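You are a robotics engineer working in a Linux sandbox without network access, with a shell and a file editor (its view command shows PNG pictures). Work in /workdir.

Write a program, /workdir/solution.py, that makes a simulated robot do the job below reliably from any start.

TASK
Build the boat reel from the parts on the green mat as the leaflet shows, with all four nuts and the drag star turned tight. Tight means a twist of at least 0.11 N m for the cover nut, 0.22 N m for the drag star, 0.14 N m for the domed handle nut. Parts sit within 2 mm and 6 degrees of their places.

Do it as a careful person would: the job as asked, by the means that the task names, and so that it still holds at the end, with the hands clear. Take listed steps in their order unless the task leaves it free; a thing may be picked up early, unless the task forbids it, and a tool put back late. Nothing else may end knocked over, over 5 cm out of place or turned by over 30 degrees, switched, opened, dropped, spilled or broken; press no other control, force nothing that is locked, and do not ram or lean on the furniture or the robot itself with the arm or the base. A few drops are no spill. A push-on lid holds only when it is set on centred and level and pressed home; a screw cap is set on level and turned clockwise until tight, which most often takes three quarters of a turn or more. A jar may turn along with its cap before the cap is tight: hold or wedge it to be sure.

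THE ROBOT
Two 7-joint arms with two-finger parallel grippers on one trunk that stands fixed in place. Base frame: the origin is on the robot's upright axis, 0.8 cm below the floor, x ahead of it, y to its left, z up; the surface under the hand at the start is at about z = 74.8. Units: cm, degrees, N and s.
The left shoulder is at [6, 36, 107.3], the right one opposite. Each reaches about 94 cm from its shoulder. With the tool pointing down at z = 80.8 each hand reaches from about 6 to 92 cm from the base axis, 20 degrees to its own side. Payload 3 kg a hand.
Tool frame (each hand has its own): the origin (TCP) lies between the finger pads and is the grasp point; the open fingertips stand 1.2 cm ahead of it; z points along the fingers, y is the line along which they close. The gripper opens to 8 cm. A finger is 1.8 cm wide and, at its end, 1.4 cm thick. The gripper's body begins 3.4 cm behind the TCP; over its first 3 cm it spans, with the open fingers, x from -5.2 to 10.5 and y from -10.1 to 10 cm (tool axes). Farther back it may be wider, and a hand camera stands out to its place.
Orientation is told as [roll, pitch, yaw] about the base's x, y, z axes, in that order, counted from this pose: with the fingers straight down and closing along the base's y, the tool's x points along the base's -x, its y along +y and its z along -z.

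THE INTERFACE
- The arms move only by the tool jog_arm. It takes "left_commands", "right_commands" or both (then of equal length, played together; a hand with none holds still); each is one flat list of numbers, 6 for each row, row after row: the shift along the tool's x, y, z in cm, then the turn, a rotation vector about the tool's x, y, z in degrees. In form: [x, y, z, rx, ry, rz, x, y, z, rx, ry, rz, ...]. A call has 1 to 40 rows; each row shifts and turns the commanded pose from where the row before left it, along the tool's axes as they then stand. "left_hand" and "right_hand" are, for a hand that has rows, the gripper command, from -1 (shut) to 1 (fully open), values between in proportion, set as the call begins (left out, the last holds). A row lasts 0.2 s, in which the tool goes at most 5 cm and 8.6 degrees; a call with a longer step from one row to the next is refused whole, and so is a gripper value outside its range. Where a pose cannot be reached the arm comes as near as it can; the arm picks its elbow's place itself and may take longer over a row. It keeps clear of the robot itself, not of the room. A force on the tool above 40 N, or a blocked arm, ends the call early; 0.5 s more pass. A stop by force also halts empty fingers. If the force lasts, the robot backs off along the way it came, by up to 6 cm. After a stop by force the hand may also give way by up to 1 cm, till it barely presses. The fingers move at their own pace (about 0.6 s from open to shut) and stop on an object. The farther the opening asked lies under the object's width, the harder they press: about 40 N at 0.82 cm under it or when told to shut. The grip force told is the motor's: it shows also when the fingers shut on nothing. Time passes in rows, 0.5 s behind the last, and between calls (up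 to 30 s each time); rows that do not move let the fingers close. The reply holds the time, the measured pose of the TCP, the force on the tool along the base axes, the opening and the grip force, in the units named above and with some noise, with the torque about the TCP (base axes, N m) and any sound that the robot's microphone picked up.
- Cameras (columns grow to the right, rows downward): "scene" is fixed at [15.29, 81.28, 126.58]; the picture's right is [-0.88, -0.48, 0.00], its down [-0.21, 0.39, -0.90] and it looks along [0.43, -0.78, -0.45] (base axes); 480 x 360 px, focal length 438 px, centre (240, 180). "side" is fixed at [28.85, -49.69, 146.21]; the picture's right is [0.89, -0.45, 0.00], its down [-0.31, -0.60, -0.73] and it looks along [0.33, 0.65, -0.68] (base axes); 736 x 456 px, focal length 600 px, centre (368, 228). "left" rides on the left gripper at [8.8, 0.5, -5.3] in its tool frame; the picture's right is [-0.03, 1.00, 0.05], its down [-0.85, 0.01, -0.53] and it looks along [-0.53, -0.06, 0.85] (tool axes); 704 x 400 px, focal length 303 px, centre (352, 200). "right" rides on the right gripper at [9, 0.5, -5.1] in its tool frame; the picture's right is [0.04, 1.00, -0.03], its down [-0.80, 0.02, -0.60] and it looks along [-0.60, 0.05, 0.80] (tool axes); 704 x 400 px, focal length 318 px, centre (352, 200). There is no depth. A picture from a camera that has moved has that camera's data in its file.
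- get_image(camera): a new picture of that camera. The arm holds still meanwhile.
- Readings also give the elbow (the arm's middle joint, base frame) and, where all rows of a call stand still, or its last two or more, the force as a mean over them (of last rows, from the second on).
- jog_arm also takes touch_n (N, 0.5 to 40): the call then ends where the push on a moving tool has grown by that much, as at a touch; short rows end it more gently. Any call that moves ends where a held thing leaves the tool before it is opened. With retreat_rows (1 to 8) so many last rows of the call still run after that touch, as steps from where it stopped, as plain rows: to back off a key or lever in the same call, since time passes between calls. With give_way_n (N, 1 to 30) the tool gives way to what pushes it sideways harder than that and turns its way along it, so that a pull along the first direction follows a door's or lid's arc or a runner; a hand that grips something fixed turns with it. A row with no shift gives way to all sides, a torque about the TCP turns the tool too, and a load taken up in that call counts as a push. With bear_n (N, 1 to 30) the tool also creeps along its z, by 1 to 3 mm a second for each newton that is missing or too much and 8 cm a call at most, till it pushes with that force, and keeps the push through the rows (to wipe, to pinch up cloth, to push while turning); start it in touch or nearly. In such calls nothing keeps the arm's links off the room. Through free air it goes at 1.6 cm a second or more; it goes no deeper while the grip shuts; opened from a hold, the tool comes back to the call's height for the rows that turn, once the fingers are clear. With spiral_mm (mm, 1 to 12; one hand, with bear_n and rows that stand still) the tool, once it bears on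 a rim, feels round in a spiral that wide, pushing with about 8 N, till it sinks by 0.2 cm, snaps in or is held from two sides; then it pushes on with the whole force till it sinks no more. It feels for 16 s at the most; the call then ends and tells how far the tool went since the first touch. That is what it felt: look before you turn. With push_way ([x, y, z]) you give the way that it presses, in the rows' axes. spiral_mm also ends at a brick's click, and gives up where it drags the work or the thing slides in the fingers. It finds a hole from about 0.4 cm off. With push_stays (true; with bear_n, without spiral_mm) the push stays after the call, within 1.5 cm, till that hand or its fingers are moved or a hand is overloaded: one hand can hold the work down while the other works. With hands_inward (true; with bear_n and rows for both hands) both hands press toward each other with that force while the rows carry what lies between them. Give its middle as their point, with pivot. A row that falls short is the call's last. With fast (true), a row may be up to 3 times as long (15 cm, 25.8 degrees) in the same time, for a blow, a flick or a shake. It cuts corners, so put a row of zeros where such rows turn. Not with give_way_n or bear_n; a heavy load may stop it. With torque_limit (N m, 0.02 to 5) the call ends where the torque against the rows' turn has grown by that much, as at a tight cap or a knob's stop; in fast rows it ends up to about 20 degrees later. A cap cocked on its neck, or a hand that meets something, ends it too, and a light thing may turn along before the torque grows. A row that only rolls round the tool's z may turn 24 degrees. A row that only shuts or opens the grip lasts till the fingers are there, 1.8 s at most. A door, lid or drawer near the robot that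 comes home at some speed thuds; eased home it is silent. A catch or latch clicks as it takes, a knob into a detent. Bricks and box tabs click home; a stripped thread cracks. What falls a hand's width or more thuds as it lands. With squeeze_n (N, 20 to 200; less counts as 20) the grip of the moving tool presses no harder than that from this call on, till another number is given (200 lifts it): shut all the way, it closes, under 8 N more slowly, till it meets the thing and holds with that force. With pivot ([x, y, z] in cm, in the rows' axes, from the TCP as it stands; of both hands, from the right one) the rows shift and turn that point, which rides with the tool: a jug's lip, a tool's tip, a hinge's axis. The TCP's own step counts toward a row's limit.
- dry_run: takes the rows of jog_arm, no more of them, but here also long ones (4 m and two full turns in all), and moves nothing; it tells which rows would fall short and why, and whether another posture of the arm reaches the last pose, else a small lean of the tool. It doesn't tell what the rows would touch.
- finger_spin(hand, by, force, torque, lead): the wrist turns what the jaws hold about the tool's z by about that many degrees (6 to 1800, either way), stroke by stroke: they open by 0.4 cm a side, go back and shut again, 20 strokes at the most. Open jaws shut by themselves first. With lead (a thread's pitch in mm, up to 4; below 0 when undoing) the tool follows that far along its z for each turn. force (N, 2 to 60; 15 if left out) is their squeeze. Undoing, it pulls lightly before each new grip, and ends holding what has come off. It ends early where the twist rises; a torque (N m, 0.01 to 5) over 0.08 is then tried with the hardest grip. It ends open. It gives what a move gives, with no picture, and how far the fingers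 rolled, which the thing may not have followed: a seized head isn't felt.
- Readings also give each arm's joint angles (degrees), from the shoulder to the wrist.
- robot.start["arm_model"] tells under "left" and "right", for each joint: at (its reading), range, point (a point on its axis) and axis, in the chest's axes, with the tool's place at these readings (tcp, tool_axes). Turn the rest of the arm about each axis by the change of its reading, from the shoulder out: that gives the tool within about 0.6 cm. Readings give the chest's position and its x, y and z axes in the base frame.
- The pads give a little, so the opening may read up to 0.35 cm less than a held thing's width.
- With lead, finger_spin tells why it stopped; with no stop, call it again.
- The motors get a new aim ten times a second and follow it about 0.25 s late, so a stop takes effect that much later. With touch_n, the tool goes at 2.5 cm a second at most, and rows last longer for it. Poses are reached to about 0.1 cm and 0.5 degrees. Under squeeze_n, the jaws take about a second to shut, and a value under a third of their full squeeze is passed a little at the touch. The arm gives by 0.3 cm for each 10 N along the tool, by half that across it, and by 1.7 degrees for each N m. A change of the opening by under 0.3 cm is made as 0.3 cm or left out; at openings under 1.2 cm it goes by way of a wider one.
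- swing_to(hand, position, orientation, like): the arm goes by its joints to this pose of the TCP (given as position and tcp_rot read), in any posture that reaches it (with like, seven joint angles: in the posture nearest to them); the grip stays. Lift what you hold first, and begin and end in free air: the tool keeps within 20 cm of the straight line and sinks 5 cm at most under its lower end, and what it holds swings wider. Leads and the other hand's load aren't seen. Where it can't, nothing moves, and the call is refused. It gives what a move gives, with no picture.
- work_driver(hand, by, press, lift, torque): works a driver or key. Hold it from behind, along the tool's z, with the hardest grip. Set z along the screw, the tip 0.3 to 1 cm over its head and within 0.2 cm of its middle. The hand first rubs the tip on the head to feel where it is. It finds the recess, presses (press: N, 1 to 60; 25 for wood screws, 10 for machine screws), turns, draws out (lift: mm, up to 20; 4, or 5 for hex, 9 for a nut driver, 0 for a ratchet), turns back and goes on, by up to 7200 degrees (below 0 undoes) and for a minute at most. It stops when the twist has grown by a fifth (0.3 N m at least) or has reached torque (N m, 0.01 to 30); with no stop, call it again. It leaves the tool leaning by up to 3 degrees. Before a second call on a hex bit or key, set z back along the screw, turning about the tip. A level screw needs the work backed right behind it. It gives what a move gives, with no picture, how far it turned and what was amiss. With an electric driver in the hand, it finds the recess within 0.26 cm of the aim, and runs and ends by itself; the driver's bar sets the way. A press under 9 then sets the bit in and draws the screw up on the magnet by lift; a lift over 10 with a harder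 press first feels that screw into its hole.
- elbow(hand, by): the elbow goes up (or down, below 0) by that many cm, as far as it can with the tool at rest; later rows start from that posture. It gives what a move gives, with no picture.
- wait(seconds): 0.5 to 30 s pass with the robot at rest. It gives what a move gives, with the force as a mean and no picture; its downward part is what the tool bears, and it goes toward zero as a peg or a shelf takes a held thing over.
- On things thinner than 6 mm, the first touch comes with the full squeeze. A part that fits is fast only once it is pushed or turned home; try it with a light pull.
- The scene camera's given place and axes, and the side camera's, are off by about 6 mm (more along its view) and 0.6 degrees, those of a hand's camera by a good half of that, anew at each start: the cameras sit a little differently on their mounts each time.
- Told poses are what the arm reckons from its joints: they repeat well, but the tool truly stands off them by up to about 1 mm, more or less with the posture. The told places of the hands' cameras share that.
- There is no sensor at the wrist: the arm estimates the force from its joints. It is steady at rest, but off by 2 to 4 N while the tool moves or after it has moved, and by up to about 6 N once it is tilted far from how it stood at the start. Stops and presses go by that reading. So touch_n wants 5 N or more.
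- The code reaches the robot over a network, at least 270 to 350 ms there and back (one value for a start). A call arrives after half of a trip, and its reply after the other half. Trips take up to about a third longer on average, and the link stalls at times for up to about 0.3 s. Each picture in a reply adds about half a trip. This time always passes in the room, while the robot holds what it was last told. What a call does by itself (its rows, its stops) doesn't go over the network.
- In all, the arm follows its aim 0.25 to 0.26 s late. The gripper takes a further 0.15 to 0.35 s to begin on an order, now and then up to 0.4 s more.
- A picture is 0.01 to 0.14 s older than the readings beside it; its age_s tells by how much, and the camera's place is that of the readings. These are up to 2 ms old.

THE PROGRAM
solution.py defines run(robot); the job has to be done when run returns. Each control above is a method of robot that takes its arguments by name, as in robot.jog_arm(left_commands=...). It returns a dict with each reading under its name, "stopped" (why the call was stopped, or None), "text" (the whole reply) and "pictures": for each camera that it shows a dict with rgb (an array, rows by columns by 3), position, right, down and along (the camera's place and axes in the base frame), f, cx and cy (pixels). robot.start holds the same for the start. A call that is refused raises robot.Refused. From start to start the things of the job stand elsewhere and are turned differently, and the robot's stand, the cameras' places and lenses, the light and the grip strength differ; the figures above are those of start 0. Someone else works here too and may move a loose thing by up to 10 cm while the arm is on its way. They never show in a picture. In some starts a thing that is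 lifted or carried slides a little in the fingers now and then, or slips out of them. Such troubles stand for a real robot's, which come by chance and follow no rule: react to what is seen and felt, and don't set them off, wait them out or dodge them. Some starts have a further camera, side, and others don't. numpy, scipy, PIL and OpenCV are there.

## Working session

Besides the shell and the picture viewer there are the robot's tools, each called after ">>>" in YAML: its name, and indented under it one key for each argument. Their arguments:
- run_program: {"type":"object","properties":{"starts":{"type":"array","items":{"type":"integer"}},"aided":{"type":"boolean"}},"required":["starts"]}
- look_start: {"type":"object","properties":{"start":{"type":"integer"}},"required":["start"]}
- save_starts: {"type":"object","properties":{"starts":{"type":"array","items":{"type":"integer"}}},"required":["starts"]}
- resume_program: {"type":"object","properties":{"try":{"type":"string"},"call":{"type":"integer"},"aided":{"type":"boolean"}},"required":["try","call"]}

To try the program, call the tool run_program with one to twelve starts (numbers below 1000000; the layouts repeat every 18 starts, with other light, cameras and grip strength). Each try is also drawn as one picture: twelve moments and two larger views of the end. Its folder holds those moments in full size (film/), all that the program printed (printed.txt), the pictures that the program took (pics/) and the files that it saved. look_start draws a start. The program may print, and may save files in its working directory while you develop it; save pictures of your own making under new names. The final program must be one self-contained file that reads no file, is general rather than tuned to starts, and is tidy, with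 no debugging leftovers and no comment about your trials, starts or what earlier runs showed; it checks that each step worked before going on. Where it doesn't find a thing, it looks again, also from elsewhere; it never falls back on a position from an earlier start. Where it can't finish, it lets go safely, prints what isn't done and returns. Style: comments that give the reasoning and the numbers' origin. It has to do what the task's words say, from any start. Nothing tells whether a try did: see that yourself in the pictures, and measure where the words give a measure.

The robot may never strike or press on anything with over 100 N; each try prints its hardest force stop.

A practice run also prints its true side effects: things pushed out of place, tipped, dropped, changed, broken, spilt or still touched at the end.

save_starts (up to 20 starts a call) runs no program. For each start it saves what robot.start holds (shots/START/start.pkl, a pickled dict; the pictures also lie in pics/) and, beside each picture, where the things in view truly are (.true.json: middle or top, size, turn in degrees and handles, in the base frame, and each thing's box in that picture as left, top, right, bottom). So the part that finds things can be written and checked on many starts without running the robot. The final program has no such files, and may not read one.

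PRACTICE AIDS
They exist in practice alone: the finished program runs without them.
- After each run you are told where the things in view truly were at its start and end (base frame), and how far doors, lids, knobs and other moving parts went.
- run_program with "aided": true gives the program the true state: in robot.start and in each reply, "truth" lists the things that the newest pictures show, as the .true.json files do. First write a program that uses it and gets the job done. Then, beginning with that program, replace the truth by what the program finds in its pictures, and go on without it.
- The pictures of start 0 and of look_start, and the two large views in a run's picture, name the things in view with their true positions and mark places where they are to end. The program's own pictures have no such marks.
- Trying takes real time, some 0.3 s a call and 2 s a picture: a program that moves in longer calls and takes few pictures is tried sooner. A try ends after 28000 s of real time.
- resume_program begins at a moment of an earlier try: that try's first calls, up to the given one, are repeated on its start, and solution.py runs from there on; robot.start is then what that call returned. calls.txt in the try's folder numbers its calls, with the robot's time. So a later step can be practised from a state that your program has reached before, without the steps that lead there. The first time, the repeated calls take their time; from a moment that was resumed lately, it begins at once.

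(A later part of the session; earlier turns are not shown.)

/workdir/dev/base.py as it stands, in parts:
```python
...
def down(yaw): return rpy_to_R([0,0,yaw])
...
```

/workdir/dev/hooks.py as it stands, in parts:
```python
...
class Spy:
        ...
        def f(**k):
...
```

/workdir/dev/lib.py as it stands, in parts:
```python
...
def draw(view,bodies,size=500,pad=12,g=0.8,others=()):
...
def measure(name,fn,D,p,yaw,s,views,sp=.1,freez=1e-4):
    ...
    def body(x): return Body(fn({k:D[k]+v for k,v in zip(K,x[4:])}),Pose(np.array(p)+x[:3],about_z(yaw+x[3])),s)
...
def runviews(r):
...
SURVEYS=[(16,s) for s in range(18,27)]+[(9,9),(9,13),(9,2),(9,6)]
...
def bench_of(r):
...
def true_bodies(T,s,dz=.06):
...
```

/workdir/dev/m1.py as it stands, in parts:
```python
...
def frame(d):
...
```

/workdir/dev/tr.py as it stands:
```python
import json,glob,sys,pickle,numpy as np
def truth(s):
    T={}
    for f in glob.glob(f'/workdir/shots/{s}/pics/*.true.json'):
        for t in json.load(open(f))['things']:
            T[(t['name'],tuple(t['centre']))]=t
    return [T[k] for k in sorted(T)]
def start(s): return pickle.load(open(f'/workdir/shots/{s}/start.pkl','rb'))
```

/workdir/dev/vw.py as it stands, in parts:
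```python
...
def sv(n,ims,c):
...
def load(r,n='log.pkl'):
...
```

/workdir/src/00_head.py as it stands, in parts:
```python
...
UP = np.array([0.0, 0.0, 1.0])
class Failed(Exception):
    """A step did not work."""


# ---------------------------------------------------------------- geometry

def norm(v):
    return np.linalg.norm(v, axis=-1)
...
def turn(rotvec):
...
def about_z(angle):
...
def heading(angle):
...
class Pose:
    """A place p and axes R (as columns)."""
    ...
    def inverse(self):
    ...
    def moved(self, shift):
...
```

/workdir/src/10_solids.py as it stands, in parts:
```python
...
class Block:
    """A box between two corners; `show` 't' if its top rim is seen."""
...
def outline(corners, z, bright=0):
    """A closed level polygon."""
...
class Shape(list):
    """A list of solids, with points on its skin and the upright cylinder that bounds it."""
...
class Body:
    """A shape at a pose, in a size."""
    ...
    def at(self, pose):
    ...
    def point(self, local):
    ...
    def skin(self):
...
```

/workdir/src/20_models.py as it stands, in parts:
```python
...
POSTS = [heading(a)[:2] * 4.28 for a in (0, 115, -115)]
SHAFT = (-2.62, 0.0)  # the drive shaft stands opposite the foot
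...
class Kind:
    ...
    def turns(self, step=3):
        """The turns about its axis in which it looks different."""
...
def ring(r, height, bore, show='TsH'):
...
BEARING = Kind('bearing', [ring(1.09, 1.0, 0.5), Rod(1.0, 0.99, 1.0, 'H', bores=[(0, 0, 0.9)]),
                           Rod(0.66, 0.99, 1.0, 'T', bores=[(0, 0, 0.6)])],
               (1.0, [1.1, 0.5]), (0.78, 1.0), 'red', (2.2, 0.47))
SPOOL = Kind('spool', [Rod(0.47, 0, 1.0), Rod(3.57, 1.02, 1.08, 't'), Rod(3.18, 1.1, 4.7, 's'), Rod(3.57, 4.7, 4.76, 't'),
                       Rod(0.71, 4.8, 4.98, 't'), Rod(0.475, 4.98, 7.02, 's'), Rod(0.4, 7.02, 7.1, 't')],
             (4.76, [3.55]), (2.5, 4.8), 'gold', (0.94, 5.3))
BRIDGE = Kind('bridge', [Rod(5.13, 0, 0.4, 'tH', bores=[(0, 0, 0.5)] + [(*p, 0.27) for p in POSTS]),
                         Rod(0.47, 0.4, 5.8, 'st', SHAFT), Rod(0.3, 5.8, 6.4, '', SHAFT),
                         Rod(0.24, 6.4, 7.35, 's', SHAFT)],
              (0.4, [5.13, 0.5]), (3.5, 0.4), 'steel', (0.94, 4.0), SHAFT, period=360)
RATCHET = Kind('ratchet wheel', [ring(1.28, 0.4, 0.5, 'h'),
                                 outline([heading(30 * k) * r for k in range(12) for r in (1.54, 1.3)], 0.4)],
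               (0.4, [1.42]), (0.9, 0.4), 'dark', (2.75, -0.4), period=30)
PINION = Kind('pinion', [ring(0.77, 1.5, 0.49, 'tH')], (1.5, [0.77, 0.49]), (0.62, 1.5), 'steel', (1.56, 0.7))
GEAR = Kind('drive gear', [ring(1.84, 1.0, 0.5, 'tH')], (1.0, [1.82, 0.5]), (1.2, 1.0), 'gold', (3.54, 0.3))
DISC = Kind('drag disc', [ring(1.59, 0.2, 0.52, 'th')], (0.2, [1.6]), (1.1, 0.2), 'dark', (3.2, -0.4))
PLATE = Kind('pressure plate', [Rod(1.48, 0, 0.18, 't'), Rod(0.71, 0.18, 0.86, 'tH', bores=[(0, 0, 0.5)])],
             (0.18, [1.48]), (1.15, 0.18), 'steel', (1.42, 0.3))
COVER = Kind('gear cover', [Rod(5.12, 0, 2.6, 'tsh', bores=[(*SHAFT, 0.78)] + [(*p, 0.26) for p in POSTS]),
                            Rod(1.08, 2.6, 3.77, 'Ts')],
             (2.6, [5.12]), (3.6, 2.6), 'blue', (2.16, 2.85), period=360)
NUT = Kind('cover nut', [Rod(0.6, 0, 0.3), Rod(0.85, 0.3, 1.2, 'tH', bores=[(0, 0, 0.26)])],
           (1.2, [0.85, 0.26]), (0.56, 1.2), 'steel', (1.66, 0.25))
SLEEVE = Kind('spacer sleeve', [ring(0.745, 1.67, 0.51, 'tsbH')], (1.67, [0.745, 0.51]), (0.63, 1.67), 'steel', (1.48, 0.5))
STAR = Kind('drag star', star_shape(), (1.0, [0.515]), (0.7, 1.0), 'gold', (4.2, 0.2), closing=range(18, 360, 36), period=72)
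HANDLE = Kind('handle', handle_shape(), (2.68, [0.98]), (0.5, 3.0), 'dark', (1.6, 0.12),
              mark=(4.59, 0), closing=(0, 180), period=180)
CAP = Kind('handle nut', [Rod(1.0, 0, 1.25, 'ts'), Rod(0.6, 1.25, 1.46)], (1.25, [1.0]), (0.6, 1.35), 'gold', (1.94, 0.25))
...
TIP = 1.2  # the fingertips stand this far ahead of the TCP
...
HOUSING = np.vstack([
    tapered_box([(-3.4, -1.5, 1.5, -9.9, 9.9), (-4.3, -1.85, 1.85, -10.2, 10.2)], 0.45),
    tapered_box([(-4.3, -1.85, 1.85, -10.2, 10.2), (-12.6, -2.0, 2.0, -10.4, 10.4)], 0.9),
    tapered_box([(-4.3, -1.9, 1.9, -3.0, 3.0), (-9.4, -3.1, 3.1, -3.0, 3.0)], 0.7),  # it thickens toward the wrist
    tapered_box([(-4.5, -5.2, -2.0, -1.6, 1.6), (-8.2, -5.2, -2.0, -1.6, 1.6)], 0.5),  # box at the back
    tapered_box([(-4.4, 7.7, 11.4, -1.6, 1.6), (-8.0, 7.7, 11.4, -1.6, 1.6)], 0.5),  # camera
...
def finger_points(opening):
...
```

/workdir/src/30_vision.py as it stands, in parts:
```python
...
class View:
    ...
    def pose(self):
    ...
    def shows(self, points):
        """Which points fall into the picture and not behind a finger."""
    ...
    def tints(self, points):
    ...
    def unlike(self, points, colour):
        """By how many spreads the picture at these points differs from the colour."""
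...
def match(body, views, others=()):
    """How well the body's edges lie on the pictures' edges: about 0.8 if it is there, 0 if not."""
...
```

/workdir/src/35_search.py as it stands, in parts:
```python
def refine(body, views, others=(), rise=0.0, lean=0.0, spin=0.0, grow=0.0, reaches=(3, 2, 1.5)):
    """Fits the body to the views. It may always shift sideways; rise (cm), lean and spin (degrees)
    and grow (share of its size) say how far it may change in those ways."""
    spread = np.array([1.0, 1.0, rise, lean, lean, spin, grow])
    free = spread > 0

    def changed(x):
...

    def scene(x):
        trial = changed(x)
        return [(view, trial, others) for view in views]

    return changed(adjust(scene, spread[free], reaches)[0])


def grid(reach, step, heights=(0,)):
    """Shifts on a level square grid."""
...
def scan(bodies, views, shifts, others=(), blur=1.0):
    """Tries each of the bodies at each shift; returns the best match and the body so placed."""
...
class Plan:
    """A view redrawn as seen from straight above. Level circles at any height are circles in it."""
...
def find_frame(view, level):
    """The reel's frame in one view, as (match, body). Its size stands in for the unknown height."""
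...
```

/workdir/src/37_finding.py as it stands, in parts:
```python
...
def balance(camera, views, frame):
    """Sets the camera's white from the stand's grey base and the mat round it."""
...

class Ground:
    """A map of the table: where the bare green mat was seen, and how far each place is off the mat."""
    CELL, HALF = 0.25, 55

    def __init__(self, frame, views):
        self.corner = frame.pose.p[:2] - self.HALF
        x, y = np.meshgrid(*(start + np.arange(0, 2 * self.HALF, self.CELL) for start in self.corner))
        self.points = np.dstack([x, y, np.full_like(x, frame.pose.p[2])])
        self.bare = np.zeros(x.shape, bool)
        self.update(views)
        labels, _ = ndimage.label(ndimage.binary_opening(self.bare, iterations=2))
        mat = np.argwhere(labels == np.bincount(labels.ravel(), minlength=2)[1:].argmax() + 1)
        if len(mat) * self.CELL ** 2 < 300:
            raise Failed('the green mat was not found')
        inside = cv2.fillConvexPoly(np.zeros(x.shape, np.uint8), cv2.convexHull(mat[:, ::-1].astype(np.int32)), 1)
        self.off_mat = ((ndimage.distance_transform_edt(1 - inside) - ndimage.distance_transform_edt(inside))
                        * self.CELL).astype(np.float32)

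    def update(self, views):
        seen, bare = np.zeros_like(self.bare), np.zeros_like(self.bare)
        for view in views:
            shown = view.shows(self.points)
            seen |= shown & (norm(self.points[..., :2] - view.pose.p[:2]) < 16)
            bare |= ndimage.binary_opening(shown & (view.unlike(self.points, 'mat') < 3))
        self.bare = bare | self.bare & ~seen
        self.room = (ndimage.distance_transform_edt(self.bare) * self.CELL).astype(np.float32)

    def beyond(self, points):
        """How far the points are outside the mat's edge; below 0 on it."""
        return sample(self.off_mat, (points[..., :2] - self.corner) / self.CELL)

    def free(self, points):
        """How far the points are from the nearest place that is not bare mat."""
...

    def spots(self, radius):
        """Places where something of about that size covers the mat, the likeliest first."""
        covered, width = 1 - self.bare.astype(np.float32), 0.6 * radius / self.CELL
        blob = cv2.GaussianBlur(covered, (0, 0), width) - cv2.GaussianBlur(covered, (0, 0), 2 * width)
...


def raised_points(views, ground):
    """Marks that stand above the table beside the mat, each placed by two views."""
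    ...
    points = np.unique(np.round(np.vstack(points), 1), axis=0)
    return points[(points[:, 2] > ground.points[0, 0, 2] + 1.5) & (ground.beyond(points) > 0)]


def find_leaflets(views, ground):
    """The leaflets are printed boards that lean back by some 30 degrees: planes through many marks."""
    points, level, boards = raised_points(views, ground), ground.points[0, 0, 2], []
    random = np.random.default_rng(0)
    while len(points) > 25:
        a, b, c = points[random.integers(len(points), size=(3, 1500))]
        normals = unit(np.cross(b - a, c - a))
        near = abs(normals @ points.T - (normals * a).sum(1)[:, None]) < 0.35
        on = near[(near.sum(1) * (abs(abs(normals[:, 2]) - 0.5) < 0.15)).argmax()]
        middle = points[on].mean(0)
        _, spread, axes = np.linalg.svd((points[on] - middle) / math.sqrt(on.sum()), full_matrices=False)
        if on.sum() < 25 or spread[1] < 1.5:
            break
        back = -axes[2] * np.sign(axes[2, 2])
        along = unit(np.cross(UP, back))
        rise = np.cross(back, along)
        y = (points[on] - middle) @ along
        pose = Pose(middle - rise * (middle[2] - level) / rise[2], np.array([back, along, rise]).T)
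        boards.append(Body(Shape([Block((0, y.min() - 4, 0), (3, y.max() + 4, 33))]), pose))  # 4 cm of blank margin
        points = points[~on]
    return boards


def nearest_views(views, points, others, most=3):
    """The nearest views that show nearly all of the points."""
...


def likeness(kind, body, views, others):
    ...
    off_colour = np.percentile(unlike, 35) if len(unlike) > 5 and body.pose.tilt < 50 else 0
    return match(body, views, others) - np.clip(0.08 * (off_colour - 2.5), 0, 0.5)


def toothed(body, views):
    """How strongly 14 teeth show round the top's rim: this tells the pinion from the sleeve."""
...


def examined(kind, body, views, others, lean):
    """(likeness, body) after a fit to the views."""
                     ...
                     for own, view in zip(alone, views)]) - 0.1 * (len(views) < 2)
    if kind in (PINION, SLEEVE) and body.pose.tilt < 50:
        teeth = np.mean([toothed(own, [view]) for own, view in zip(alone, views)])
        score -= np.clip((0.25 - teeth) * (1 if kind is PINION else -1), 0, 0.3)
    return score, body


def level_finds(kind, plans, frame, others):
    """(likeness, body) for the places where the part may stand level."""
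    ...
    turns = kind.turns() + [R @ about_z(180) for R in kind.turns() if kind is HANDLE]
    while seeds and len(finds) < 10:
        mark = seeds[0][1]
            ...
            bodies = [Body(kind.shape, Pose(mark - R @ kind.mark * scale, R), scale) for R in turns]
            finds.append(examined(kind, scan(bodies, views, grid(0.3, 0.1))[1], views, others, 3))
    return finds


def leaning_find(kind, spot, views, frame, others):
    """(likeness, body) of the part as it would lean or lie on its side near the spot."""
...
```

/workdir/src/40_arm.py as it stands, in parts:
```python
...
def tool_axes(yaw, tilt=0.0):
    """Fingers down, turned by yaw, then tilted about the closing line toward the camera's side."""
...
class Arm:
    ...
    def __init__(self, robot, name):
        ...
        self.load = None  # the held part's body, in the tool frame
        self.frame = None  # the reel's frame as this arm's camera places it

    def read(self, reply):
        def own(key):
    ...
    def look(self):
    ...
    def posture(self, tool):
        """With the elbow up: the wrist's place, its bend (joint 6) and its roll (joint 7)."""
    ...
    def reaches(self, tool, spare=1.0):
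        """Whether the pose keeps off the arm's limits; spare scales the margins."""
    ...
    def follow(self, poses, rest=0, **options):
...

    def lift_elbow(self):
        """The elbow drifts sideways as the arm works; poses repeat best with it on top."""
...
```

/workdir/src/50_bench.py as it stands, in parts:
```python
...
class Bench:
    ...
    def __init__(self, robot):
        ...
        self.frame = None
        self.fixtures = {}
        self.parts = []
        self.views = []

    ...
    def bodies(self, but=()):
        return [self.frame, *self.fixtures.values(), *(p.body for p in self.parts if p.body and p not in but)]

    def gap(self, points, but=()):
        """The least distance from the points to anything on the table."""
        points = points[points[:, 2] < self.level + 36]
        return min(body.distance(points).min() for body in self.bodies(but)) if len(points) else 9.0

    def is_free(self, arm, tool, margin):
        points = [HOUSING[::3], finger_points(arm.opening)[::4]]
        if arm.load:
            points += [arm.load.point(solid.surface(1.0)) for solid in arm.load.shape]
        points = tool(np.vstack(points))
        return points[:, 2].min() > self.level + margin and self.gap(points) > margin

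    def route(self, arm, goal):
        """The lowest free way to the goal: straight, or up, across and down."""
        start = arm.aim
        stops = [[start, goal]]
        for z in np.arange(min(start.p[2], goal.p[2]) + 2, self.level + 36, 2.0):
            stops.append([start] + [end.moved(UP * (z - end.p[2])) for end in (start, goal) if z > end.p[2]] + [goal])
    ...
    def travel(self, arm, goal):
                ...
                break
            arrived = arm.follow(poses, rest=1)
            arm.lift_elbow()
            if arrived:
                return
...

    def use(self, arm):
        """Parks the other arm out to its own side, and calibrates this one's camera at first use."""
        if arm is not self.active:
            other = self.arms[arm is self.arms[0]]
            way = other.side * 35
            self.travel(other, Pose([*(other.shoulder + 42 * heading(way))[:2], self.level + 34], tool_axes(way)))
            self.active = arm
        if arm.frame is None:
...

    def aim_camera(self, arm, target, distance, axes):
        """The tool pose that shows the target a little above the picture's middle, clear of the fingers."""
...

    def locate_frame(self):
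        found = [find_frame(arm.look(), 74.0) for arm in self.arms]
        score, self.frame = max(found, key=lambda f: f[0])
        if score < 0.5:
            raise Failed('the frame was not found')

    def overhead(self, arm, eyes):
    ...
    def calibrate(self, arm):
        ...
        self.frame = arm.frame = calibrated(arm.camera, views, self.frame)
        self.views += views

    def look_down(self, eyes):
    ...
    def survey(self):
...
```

View /workdir/v/a.png

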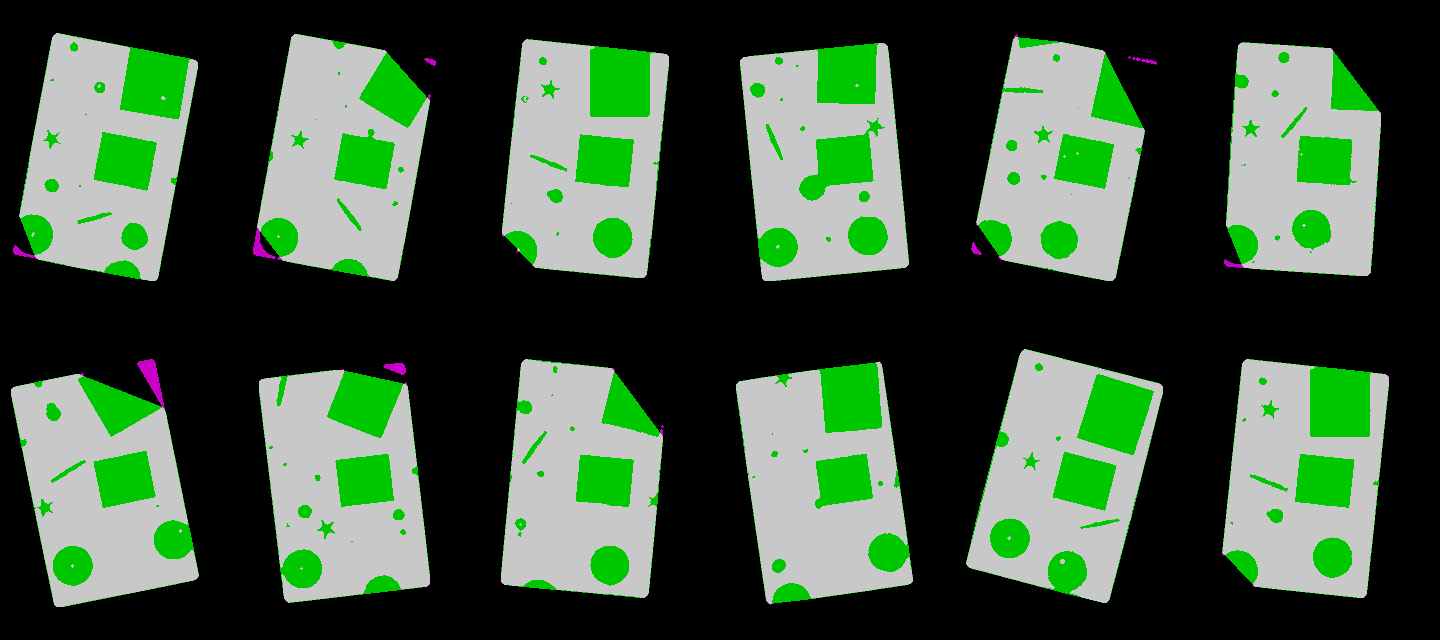

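```bash
cd /workdir/dev && cat > t_x.py <<'EOF'
from lib import *
ims=[]
for r in SURVEYS[:10]+[(9,6)]:
    B,V,S=bench_of(r)
    for a in B.arms: balance(a.camera,a.cal,a.frame)
    cal=B.arms[0].cal+B.arms[1].cal; W=[v for v in V[2:] if v not in cal and v.tag=='survey']; F=B.frame; o=[]
    if r[1] in(18,22): G=Ground(F,W+cal); P=F.pose.inverse()(raised_points(W+cal,G)); o.append((len(P),(P[:,0]>15).sum()))
    for k,b,t in true_bodies(S['truth'],F.scale):
        vs=nearest_views(W+cal,b.point(k.paint),[F])
        if k in(PINION,SLEEVE): o.append(np.array([toothed(refine(scan([Body(PINION.shape,b.pose,b.scale)],[v],grid(.4,.05))[1],[v]),[v]) for v in vs]).round(2))
        if k is BRIDGE:
            sc,c=examined(k,b,vs,[F],3); o.append(('%.2f'%sc,(c.pose.p-b.pose.p).round(1)))
            if r[1] in(18,19): ims.append(draw(vs[0],[c],size=230))
        if r==(9,9) and k is NUT or r==(9,6) and k is PINION: ims.append(draw(vs[0],[b],size=230,pad=30))
    print(r,*o)
sv('a',ims,6)
EOF
python3 t_x.py
```

```text
(16, 18) (103, np.int64(71)) ('0.91', array([0.1, 0. , 0.1])) [0.95 0.97 0.98] [0.   0.03 0.16]
(16, 19) ('0.91', array([-0. ,  0.1,  0.1])) [0.97 0.99 0.37] [0.   0.28 0.07]
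(16, 20) ('0.87', array([0.1, 0.1, 0.2])) [0.96 0.94 0.96] [0.07 0.04 0.02]
(16, 21) ('0.87', array([-0., -0.,  0.])) [0.98 0.97 0.97] [0.01 0.   0.03]
(16, 22) (153, np.int64(43)) ('0.88', array([ 0.1, -0. ,  0.2])) [0.92 0.93 0.95] [0.08 0.   0.04]
(16, 23) ('0.74', array([ 0. ,  0. , -0.1])) [0.96 0.65 0.91] [0.05 0.02 0.03]
(16, 24) ('0.91', array([ 0. , -0.1, -0. ])) [0.99 0.96 0.88] [0.14 0.   0.14]
(16, 25) ('0.90', array([ 0.1, -0. ,  0. ])) [0.98 0.93 0.5 ] [0.11 0.04 0.06]
(16, 26) ('0.88', array([ 0. , -0. ,  0.1])) [0.41 0.86 0.96] [0.03 0.16 0.08]
(9, 9) ('0.81', array([-0.1,  0.1, -0.1])) [0.83 0.5  0.45] [0.02 0.1  0.03]
(9, 6) ('0.89', array([ 0., -0., -0.])) [0.04 0.63 0.33] [0.01 0.05 0.02]
```

View /workdir/v/a.png

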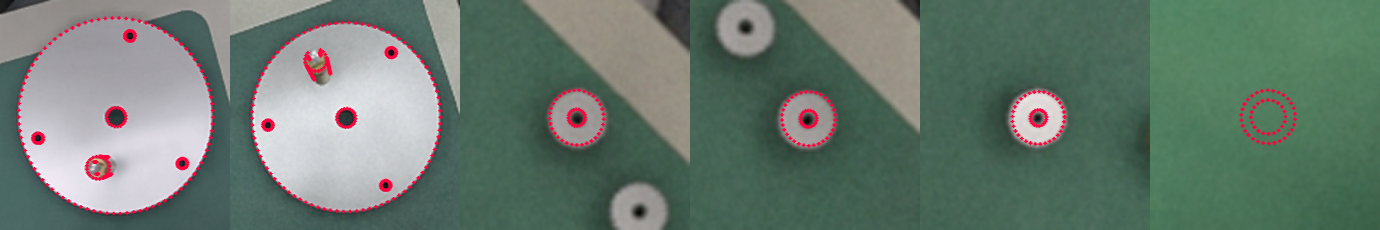

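```bash
cd /workdir && python3 - <<'EOF'
s=open('src/20_models.py').read()
s=s.replace("(0.94, 4.0), SHAFT, period=360)","(0.94, 4.0), at=SHAFT, period=360)")
open('src/20_models.py','w').write(s)
s=open('src/37_finding.py').read()
old=s[s.index("class Ground"):s.index("    def beyond")]
s=s.replace(old,'''class Ground:
    """A map of the table: where the bare green mat was seen, and how far each place is off the mat."""
    CELL, HALF = 0.25, 55

    def __init__(self, frame, views):
        self.corner, self.level = frame.pose.p[:2] - self.HALF, frame.pose.p[2]
        x, y = np.meshgrid(*(start + np.arange(0, 2 * self.HALF, self.CELL) for start in self.corner))
        self.points = np.dstack([x, y, np.full_like(x, self.level)])
        self.green = np.zeros(x.shape, np.float32)
        self.update(views)
        mat = np.argwhere((self.room > 0.6) & (norm(self.points - frame.pose.p) < 42))[:, ::-1].astype(np.int32)
        if len(mat) * self.CELL ** 2 < 300:
            raise Failed('the green mat was not found')
        corners = np.rint(cv2.boxPoints(cv2.minAreaRect(mat))).astype(np.int32)
        inside = cv2.fillConvexPoly(np.zeros(x.shape, np.uint8), corners, 1)
        off_mat = ndimage.distance_transform_edt(1 - inside) - ndimage.distance_transform_edt(inside)
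        self.off_mat = (off_mat * self.CELL).astype(np.float32)

    def update(self, views):
        """Each place gets the share of the views that see it green; those from straight above count most."""
        total, green = np.full_like(self.green, 1e-3), self.green * 1e-3
        for view in views:
            weight = view.shows(self.points) * np.exp(-(norm(self.points[..., :2] - view.pose.p[:2]) / 13) ** 2)
            total += weight
            green += weight * (view.unlike(self.points, 'mat') < 3)
        self.green = green / total
        self.room = (ndimage.distance_transform_edt(self.green > 0.4) * self.CELL).astype(np.float32)

''')
s=s.replace("covered, width = 1 - self.bare.astype(np.float32), 0.6","covered, width = 1 - self.green, 0.6")
s=s.replace("ground.points[0, 0, 2] + 1.5","ground.level + 1.5")
old=s[s.index("def find_leaflets"):s.index("def nearest_views")]
s=s.replace(old,'''def find_leaflets(views, ground):
    """The leaflets are printed boards, 31 cm tall, that lean back by 31 degrees: planes through many marks."""
    points, boards = raised_points(views, ground), []
    while len(points) >= 15:
        planes = []
        for yaw in range(-45, 46):
            axes = about_z(yaw) @ turn([0, 31, 0])
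            depths = np.sort(points @ axes[:, 0])
            counts = np.searchsorted(depths, depths + 0.6) - np.arange(len(depths))
            planes.append((counts.max(), yaw, depths[counts.argmax()] + 0.3, axes))
        count, _, depth, axes = max(planes)
        local = points @ axes
        low, high = np.percentile(local[abs(local[:, 0] - depth) < 0.3, 1], [2, 98])
        if count < 15:
            break
        foot = axes @ (depth, 0, (ground.level - depth * axes[2, 0]) / axes[2, 2])
        board = Body(Shape([Block((0, low - 5, 0), (3, high + 5, 33))]), Pose(foot, axes))  # 5 cm of blank margin
        if ground.beyond(board.point([(0, low, 0), (0, high, 0)])).min() > -1.5 and high - low > 5:
            boards.append(board)
        points = points[abs(local[:, 0] - depth) > 2]
    return boards


''')
old=s[s.index("def toothed"):s.index("def examined")]
s=s.replace(old,'''def toothed(body, view):
    """Near 1 if 14 teeth show round the top's rim: this tells the pinion from the sleeve and the nuts."""
    rim = body.point([heading(angle) * 0.79 + body.shape.bound.z1 * UP for angle in np.arange(112) * 360 / 112])
    waves = abs(np.fft.rfft(view.tints(rim)[:, 2])) ** 2
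    return waves[14] / waves[8:21].sum()


''')
s=s.replace('''    if kind in (PINION, SLEEVE) and body.pose.tilt < 50:
        teeth = np.mean([toothed(own, [view]) for own, view in zip(alone, views)])
        score -= np.clip((0.25 - teeth) *''','''    if kind in (PINION, SLEEVE, NUT) and body.pose.tilt < 50:
        teeth = max(toothed(own, view) for own, view in zip(alone, views))
        score -= np.clip((0.5 - teeth) *''')
s=s.replace("len(finds) < 10","len(finds) < 14")
s=s.replace('''views, others, 3))
    return finds''','''views, others, 3))
            if finds[-1][0] > 0.6:  # the seeds for other heights of the same thing lie close by
                seeds = [seed for seed in seeds if norm(seed[1] - mark) > 1.5]
    return finds''')
open('src/37_finding.py','w').write(s)
EOF
cd dev; cat > t_x.py <<'EOF'
from lib import *
from tr import truth
for r in ((10,16),(10,10),(10,14)):
    V,S=runviews(r); s=S['arms']['right']['frame'][2]
    for k,b,t in true_bodies(truth(r[1]),s):
        if k is RATCHET:
            W=[v for v in V if v.tag=='pick '+k.name][:3]
            c=scan([b.at(b.pose*Pose(R=R)) for R in k.turns()],W,grid(.4,.05,(-.1,0,.1)))[1]; c=refine(c,W,spin=3,rise=.2)
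            fn=lambda D:Shape([ring(1.2,.4,D['b'],'h'),outline([heading(30*k+a)*r for k in range(12) for r,a in((D['t'],0),(D['r'],D['a_1']))],.4)])
            measure('r',fn,dict(t=1.54,r=1.3,a_1=3,b=.5),c.pose.p,c.pose.yaw,s,W,freez=.1)
EOF
python3 t_x.py
```

```text
r 3 [ 61.046 -24.399  76.713] -79.24 match 0.67 {'t': 1.535, 'r': 1.299, 'a_1': 2.783, 'b': 0.5}
r 3 [ 69.387 -18.001  75.222] -93.0 match 0.65 {'t': 1.538, 'r': 1.305, 'a_1': 2.789, 'b': 0.505}
r 3 [ 72.955 -11.927  76.593] -32.44 match 0.64 {'t': 1.507, 'r': 1.265, 'a_1': 2.733, 'b': 0.485}
```

```bash
cd /workdir && python3 - <<'EOF'
s=open('src/20_models.py').read()
s=s.replace("outline([heading(30 * k) * r for k in range(12) for r in (1.54, 1.3)], 0.4)],","outline([heading(30 * k + a) * r for k in range(12) for r, a in ((1.53, 0), (1.3, 2.8))], 0.4)],")
s=s.replace("(4.2, 0.2), closing=range(18, 360, 36), period=72)","(4.2, 0.25),\n            at=(0.55, 0), closing=(90, 270), period=72)  # one pad on an arm's end, one between two arms")
open('src/20_models.py','w').write(s)
s=open('src/37_finding.py').read()
s=s.replace("    return match(body, views, others) - np.clip","    sharpness = 0.7 if kind is RATCHET else 1.0  # its teeth are too fine for the pixels\n    return match(body, views, others) / sharpness - np.clip")
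old=s[s.index("    def spots"):s.index("def raised_points")]
s=s.replace(old,'''    def spots(self, radius, known):
        """Places where something of about that size, and not a known body, covers the mat; the likeliest first."""
        covered, width = (1 - self.green) * (self.off_mat < 0), 0.6 * radius / self.CELL
        for body in known:
            hull = cv2.convexHull(np.rint((body.skin[:, :2] - self.corner) / self.CELL).astype(np.int32))
            cv2.fillConvexPoly(covered, hull, 0)
            cv2.polylines(covered, [hull], True, 0, 3)
        blob = cv2.GaussianBlur(covered, (0, 0), width) - 1.5 * cv2.GaussianBlur(covered, (0, 0), 2.5 * width)
        peaks = (blob >= cv2.dilate(blob, np.ones((7, 7)))) & (blob > 0.1)
        return self.points[peaks][np.argsort(-blob[peaks])]


''')
open('src/37_finding.py','w').write(s)

s=open('src/50_bench.py').read()
s=s.replace('''        self.fixtures = {}
        self.parts = []
        self.views = []''','''        self.ground = None
        self.leaflets = []
        self.parts = kit()''')
s=s.replace("*self.fixtures.values()","*self.leaflets")
old=s[s.index("    def gap("):s.index("    def route(")]
s=s.replace(old,'''    def gap(self, points, but=()):
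        """The least distance from the points to anything known on the table."""
        return min(body.gap(points) for body in self.bodies(but))

    def is_free(self, arm, tool, margin):
        """Whether the hand can pass this pose at speed."""
        points = tool(np.vstack([HOUSING[::3], finger_points(arm.opening)[::4], *([arm.load.skin] if arm.load else [])]))
        if self.ground:
            # The parts' board is 2.5 cm high. Off the mat stand the neighbours' things and leaflets.
            beyond = self.ground.beyond(points)
            floor = np.where(beyond > 1, np.minimum(11 + beyond, 24), 2.5)
        else:
            # Nothing on the mat is taller than the frame; the leaflet leans away from 16 cm behind that.
            floor = np.clip((self.frame.local(points)[:, 0] - 16) / math.tan(math.radians(31)), 11.5, 27)
        return (points[:, 2] - floor).min() > self.level + margin and self.gap(points) > margin

''')
s=s.replace('''        self.views += views
''','''        balance(arm.camera, views, arm.frame)
        arm.first_views = views
''')
s=s.replace('''        found = [find_frame(arm.look(), 74.0) for arm in self.arms]
        score, self.frame = max(found, key=lambda f: f[0])
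        if score < 0.5:
            raise Failed('the frame was not found')
''','''        """Looks from where the hands start, and if need be from high above the table's middle."""
        level = 74.0  # the surface's told height is 74.8, give or take a centimetre or two
        found = [find_frame(arm.look(), level) for arm in self.arms]
        for x, arm in itertools.product((58, 46, 68), self.arms):
            if max(score for score, _ in found) > 0.5:
                break
            arm.go(Pose((x, 18 * arm.side, level + 36), tool_axes(0, 20)), rest=1)
            found.append(find_frame(arm.look(), level))
        score, frame = max(found, key=lambda f: f[0])
        if score < 0.5:
            raise Failed('the frame was not found')
        self.frame = frame
''')
s=s.replace('''    def use(self, arm):
        """Parks the other arm out to its own side, and calibrates this one's camera at first use."""
        if arm is not self.active:
            other = self.arms[arm is self.arms[0]]
            way = other.side * 35
            self.travel(other, Pose([*(other.shoulder + 42 * heading(way))[:2], self.level + 34], tool_axes(way)))
''','''    def park(self, arm):
        way = arm.side * 35
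        self.travel(arm, Pose([*(arm.shoulder + 42 * heading(way))[:2], self.level + 34], tool_axes(way)))

    def use(self, arm):
        """Parks the other arm out to its own side, and calibrates this one's camera at first use."""
        if arm is not self.active:
            self.park(self.arms[arm is self.arms[0]])
''')
old=s[s.index("    def aim_camera"):s.index("    def locate_frame")]
s=s.replace(old,'')
s=s.replace('''            arrived = arm.follow(poses, rest=1)
            arm.lift_elbow()''','''            arrived = arm.follow(poses, rest=1)
            arm.check_load()
            arm.lift_elbow()''')
open('src/50_bench.py','w').write(s)

s=open('src/40_arm.py').read()
s=s.replace('''camera places it
''','''camera places it
        self.first_views = []  # the pictures that the camera was calibrated from
''')
s=s.replace('''    def lift_elbow(self):''','''    def check_load(self):
        if self.load and self.opening < 0.3:
            self.load = None
            raise Lost('it slipped out of the fingers')

    def lift_elbow(self):''')
open('src/40_arm.py','w').write(s)
s=open('src/00_head.py').read()
s=s.replace('''    """A step did not work."""
''','''    """A step did not work."""


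class Lost(Failed):
    """A part is no longer where it was."""
''')
open('src/00_head.py','w').write(s)

s=open('src/35_search.py').read()
s=s.replace("def refine(body, views, others=(), rise=0.0, lean=0.0, spin=0.0, grow=0.0, reaches=(3, 2, 1.5)):","def refine(body, views, others=(), rise=0.0, lean=0.0, spin=0.0, grow=0.0, reaches=(3, 2, 1.5), riders=()):")
s=s.replace('''say how far it may change in those ways."""''','''say how far it may change in those ways. Riders move with it."""''')
s=s.replace('''        trial = changed(x)
        return [(view, trial, others) for view in views]''','''        trial = changed(x)
        group = [trial] + [rider.at(trial.pose * body.pose.inverse() * rider.pose) for rider in riders]
        return [(view, one, [*others, *(rest for rest in group if rest is not one)]) for view in views for one in group]''')
open('src/35_search.py','w').write(s)
EOF
cat > src/60_parts.py <<'EOF'
# ---------------------------------------------------------------- the parts and their places

class Part:
    """One part of the kit. seat: its place in the frame's axes. entry: the height in those axes at
    which its foot first meets what guides it."""

    def __init__(self, kind, at, z, entry, thread=None):
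        self.kind, self.seat, self.entry, self.thread = kind, np.array([*at, z]), entry, thread
        # Over the drive shaft the palm would meet the shaft's tip with the fingertips at 10.4, so
        # a ring is let go well down the shaft and slides the rest of the way.
        self.release = max(z, 10.95 - kind.tips) if tuple(at) == SHAFT else z
        self.body = None  # where it is; None while that is not known, or while it is held
        self.last_seen = None
        self.blocked = []  # tool poses that met something unknown on the way down to it
        self.done = False

    def pose_on(self, frame, yaw, z):
        return Pose(frame.point([*self.seat[:2], z]), frame.pose.R @ about_z(yaw))


class Thread:
    """start: height at which it takes. pitch in cm. torque: the twist that counts as tight, in N m."""

    def __init__(self, start, pitch, torque):
        self.start, self.pitch, self.torque = start, pitch, torque


def kit():
    """The parts in the leaflet's order. Each seat's height is the sum of what lies under it."""
    middle, post_tips, shaft_tip = (0, 0), 11.5, 15.0
    return [Part(BEARING, middle, 2.35, 2.72), Part(SPOOL, middle, 2.55, 3.35), Part(BRIDGE, middle, 7.6, post_tips),
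            Part(RATCHET, SHAFT, 8.0, shaft_tip), Part(PINION, middle, 8.0, 9.65), Part(GEAR, SHAFT, 8.4, shaft_tip),
            Part(DISC, SHAFT, 9.4, shaft_tip), Part(PLATE, SHAFT, 9.6, shaft_tip), Part(COVER, middle, 8.0, shaft_tip),
            *(Part(NUT, post, 10.6, post_tips, Thread(11.2, 0.08, 0.11)) for post in POSTS),
            Part(SLEEVE, SHAFT, 10.5, shaft_tip), Part(STAR, SHAFT, 12.2, shaft_tip, Thread(13.2, 0.1, 0.22)),
            Part(HANDLE, SHAFT, 13.4, shaft_tip), Part(CAP, SHAFT, 14.0, shaft_tip, Thread(14.7, 0.08, 0.14))]


def find_parts(bench, views):
    """Looks in the views for each part whose place is not known."""
    frame, ground = bench.frame, bench.ground
    plans = [Plan(view, bench.level + 1.2, view.pose.p, 22, 0.09) for view in views]

    def missing():
        return {part.kind: part for part in bench.parts[::-1] if part.body is None}

    def is_new(point):
        return ground.beyond(point) < 9 and all(body.gap(point[None]) > 0.05 and norm((body.middle - point)[:2]) > 0.7
                                                for body in bench.bodies())

    def take(finds, least):
        # The neighbours' kits have parts that look much the same, so those on the mat come first.
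        finds.sort(key=lambda f: 0.02 * max(0, ground.beyond(f[2].middle)) - f[1])
        for kind, score, body in finds:
            if kind in missing() and score > least and is_new(body.middle):
                debug('found', kind, score, body)  #DBG
                missing()[kind].body = body

    take([(kind, *find) for kind in missing() for find in level_finds(kind, plans, frame, bench.bodies())], 0.6)
    for kind in missing():  # what is left may be half hidden by another part, or not lie level
        level = sorted(level_finds(kind, plans, frame, bench.bodies()), key=lambda f: -f[0])
        spots = [np.array([*body.middle[:2], bench.level]) for _, body in level if is_new(body.middle)][:3]
        spots += list(ground.spots(kind.radius, bench.bodies())[:4])
        leaning = [leaning_find(kind, spot, views, frame, bench.bodies()) for spot in spots]
        take([(kind, score, body) for score, body in level + leaning if body], 0.5)


def take_stock(bench):
    """Maps the table and finds all loose parts afresh."""
    views = bench.survey()
    if bench.ground is None:
        more = [view for arm in bench.arms for view in arm.first_views]
        bench.ground = Ground(bench.frame, views + more)
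        bench.leaflets = find_leaflets(views + more, bench.ground)
        views += more[1::7]
    else:
        bench.ground.update(views)
    for part in bench.parts:
        if not part.done:
            part.body = None
    find_parts(bench, views)


def search_for(bench, part):
    """Looks for a part round the place where it was last seen, then over the whole mat."""
    if part.last_seen is not None:
        middle = np.array([*part.last_seen[:2], bench.level + 25])
        views = bench.look_down([middle + 7 * heading(way) for way in (60, 180, 300)])
        bench.ground.update(views)
        find_parts(bench, views)
    if part.body is None:
        take_stock(bench)
    if part.body is None:
        raise Failed('it was not found')


EOF
cat > src/70_plan.py <<'EOF'
# ---------------------------------------------------------------- choosing the grip

ENTER, LEAVE = 1.3, 0.8  # how much wider than the part the fingers are as they come and as they go
ANY_YAW = np.arange(2.5, 360, 5)


def grasp_of(kind, scale, yaw, tilt):
    """The tool's pose against the part, with the fingertips' lowest edge at the kind's height."""
    under = TIP * math.cos(math.radians(tilt)) + 0.9 * abs(math.sin(math.radians(tilt)))
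    return Pose(np.array([*kind.at, kind.tips]) * scale + under * UP, tool_axes(yaw, tilt))


class Move:
    """How a part is carried: by which arm, from which of its like poses, in which grasp, and at which
    yaw against the frame it is set down. stroke: how far the hand can turn clockwise from there."""

    def __init__(self, arm, body, grasp, yaw, stroke):
        self.arm, self.body, self.grasp, self.yaw, self.stroke = arm, body, grasp, yaw, stroke


def pose_costs(bench, part, tool, spare, but=()):
    """For each arm, how unwelcome this pose of the hand is; infinite if it won't do."""
    able = np.array([arm.reaches(tool) and arm.reaches(tool.moved(8 * UP)) for arm in bench.arms])
    if not able.any():
        return np.full(2, np.inf)
    width = part.kind.width * bench.frame.scale
    housing, fingers = tool(HOUSING), tool(np.vstack([finger_points(width), finger_points(width + spare)]))
    gap = min(bench.gap(np.vstack([housing, fingers]), [part, *but]), housing[:, 2].min() - bench.level - 0.5)
    if gap < 0.12 or fingers[:, 2].min() < bench.level - 0.25:
        return np.full(2, np.inf)
    # What is not bare mat may be a board or a neighbour's thing: better not to come down on it.
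    low, tips = housing[housing[:, 2] < bench.level + 12], fingers[fingers[:, 2] < bench.level + 1.5]
    overhang = max(0, bench.ground.beyond(low).max() - 1) if len(low) else 0
    covered = (bench.ground.free(tips) < 0.3).mean() if len(tips) else 0
    cost = 2 * max(0, 1.5 - gap) ** 3 + 0.3 * overhang + 4 * math.sqrt(covered)
    return np.where(able, [cost + abs(arm.posture(tool)[2] + 20) / 300 for arm in bench.arms], np.inf)


def stroke_options(bench, part, grasp):
    """For each arm the (cost, yaw, stroke) of the longest free clockwise turn of a screwed part."""
    tools = [[part.pose_on(bench.frame, yaw, z) * grasp for z in (part.seat[2], part.thread.start)] for yaw in ANY_YAW]
    costs = np.array([np.max([pose_costs(bench, part, tool, LEAVE) for tool in pair], axis=0) for pair in tools])
    options = []
    for arm, own in zip(bench.arms, costs.T):
        clockwise = sorted(range(len(tools)), key=lambda i: -arm.side * arm.posture(tools[i][0])[2])
        runs = [list(run) for free, run in itertools.groupby(clockwise, lambda i: own[i] < np.inf) if free]
        run = max(runs, key=len, default=[0])
        run = run[max(0, len(run) - 53) // 2:][:53]  # 260 degrees are enough
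        stroke = 5 * (len(run) - 1)
        options.append((600 / stroke if stroke >= 30 + (part.kind.period or 0) else np.inf, ANY_YAW[run[0]], stroke))
    return options


def plan(bench, part, spot=None, but=()):
    """The best Move that takes the part to its seat, or to a spot on the mat; None if there is none."""
    kind, frame = part.kind, bench.frame
    yaws = {BRIDGE: [0], COVER: [0], HANDLE: [-90, 90]}.get(kind, ANY_YAW) if spot is None else ANY_YAW[::4]

    def endings(grasp):
        if spot is None and part.thread:
            return stroke_options(bench, part, grasp)
        poses = [part.pose_on(frame, yaw, part.release) for yaw in yaws]
        poses = poses if spot is None else [Pose(spot, pose.R) for pose in poses]
        costs = np.array([pose_costs(bench, part, pose * grasp, LEAVE, but) for pose in poses])
        return [(own.min(), yaws[own.argmin()], 0) for own in costs.T]

    if kind.closing:
        likes, closing = range(0, 360, kind.period), kind.closing
    else:  # a round part has a like pose for each way that the hand may come
        likes, closing = ([0], range(0, 360, 10)) if kind.period == 360 else (range(0, 360, kind.period or 10), [0])
    best, move = np.inf, None
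    for tilt, yaw in itertools.product((0, 6, -6, 12, 18, -12, 24, 30, 38, 46), closing):
        # A tilt leaves less of the pads on the part; one below 0 also lowers the camera toward its level.
        tilt_cost = max(tilt / 12, -tilt / 8) ** 1.5
        if tilt_cost >= best or tilt > (24 if spot is None else 30) + part.body.pose.tilt:
            continue
        grasp, ends = grasp_of(kind, frame.scale, yaw, tilt), None
        for like in likes:
            body = part.body.at(part.body.pose * Pose(R=about_z(like)))
            tool = body.pose * grasp
            costs = tilt_cost + pose_costs(bench, part, tool, ENTER, but)
            costs += 3 * sum(abs(tool.R[:, 1] @ old.R[:, 1]) ** 4 + max(0, tool.R[:, 0] @ old.R[:, 0]) for old in part.blocked)
            if costs.min() >= best or body.gap(tool(HOUSING)) < 0.3:
                continue
            ends = ends or endings(grasp)
            for arm, cost, (end_cost, end_yaw, stroke) in zip(bench.arms, costs, ends):
                cost += end_cost + 0.5 * (arm is not bench.active)
                if cost < best:
                    best, move = cost, Move(arm, body, grasp, end_yaw, stroke)
                    move.info = (round(cost, 1), round(end_cost, 1), tilt)  #DBG
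    return move


def free_spots(bench, part):
    """Places on the bare mat with room for the part and the fingers, which both hands reach; the best first."""
    spots = []
    for spot in bench.ground.points[::8, ::8].reshape(-1, 3)[bench.ground.room[::8, ::8].ravel() > part.kind.radius + 1]:
        room = min(bench.ground.free(spot), *(norm((body.skin - spot)[:, :2]).min() for body in bench.bodies([part])))
        reach = max(norm((spot - arm.shoulder)[:2]) for arm in bench.arms)
        if room > part.kind.radius + 1:
            near_frame = max(0, 15 - norm(spot - bench.frame.pose.p))
            spots.append((0.3 * max(0, reach - 72) + 0.3 * near_frame - min(room - part.kind.radius, 5), len(spots), spot))
    return [spot for *_, spot in sorted(spots)[:4]]


def in_the_way(bench, part):
    """A loose part that lies on this one or leans over it."""
    lifted = np.vstack([part.body.skin + rise * UP for rise in (0.5, 0.7, 0.9, 1.1, 1.5, 2.0)])
    return next((other for other in bench.parts if other is not part and other.body and not other.done
                 and other.body.gap(lifted) < -0.06 and other.body.middle[2] > part.body.middle[2] + 0.3), None)


EOF
cd dev; cat > t_det.py <<'EOF'
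from lib import *
import lib,time
def go(r):
    B,V,S=bench_of(r); t=time.time(); o=[]; TB=true_bodies(S['truth'],B.frame.scale)
    def debug(w,k,sc,b):
        e,tt=min((norm((b.middle-t_['centre'])[:2]),t_['tilt']) for kk,tb,t_ in TB if kk is k)
        if sc<.65 or e>.35 or abs(b.pose.tilt-tt)>5 or tt>3: o.append('%s %.2f e%.1f t%.0f/%d'%(k.name,sc,e,b.pose.tilt,tt))
    lib.debug=debug
    for a in B.arms: balance(a.camera,a.cal,a.frame); a.first_views=a.cal
    cal=B.arms[0].cal+B.arms[1].cal; B.survey=lambda:[v for v in V[2:] if v not in cal and v.tag=='survey']; F=B.frame
    take_stock(B)
    o.append('MISSING %s'%[p.kind.name for p in B.parts if not p.body]); o.append('leaf %s %ds\n    '%([(F.pose.inverse()(b.pose.p)[0].round(1).item(),round(b.pose.yaw-F.pose.yaw),round(b.shape[0].high[1]-b.shape[0].low[1])) for b in B.leaflets],time.time()-t))
    def aside(p):
        for sp in free_spots(B,p):
            m=plan(B,p,sp)
            if m: o.append('ASIDE %s %s'%(p.kind.name,m.info[2])); p.body=p.body.at(Pose(sp)); B.active=m.arm; return
        o.append('NO ASIDE '+p.kind.name)
    for p in B.parts:
        if p.body:
            q=in_the_way(B,p)
            if q: aside(q)
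            m=plan(B,p)
            if not m: aside(p); m=plan(B,p)
            if m: B.active=m.arm; o.append('%s %s %.0f'%(p.kind.name[-4:],m.arm.name[0],m.info[0])+(' t%d'%m.info[2] if m.info[2] else '')+(' s%d'%m.stroke if m.stroke else ''))
            else: o.append('NOPLAN '+p.kind.name)
        p.body=Body(p.kind.shape,p.pose_on(F,90*(p.kind is HANDLE),p.seat[2]),F.scale); p.done=True
    print(r,'; '.join(o),round(time.time()-t),flush=True)
from multiprocessing import Pool
cv2.setNumThreads(1)
with Pool(2) as p: p.map(go,eval(sys.argv[1]) if len(sys.argv)>1 else SURVEYS,1)
EOF
OMP_NUM_THREADS=1 python3 t_det.py 2>&1 | tail -30
```

```text
Still running in the background as job /tmp/bash_jobs.1000/33081ceb9c21 (pid 3936).
```

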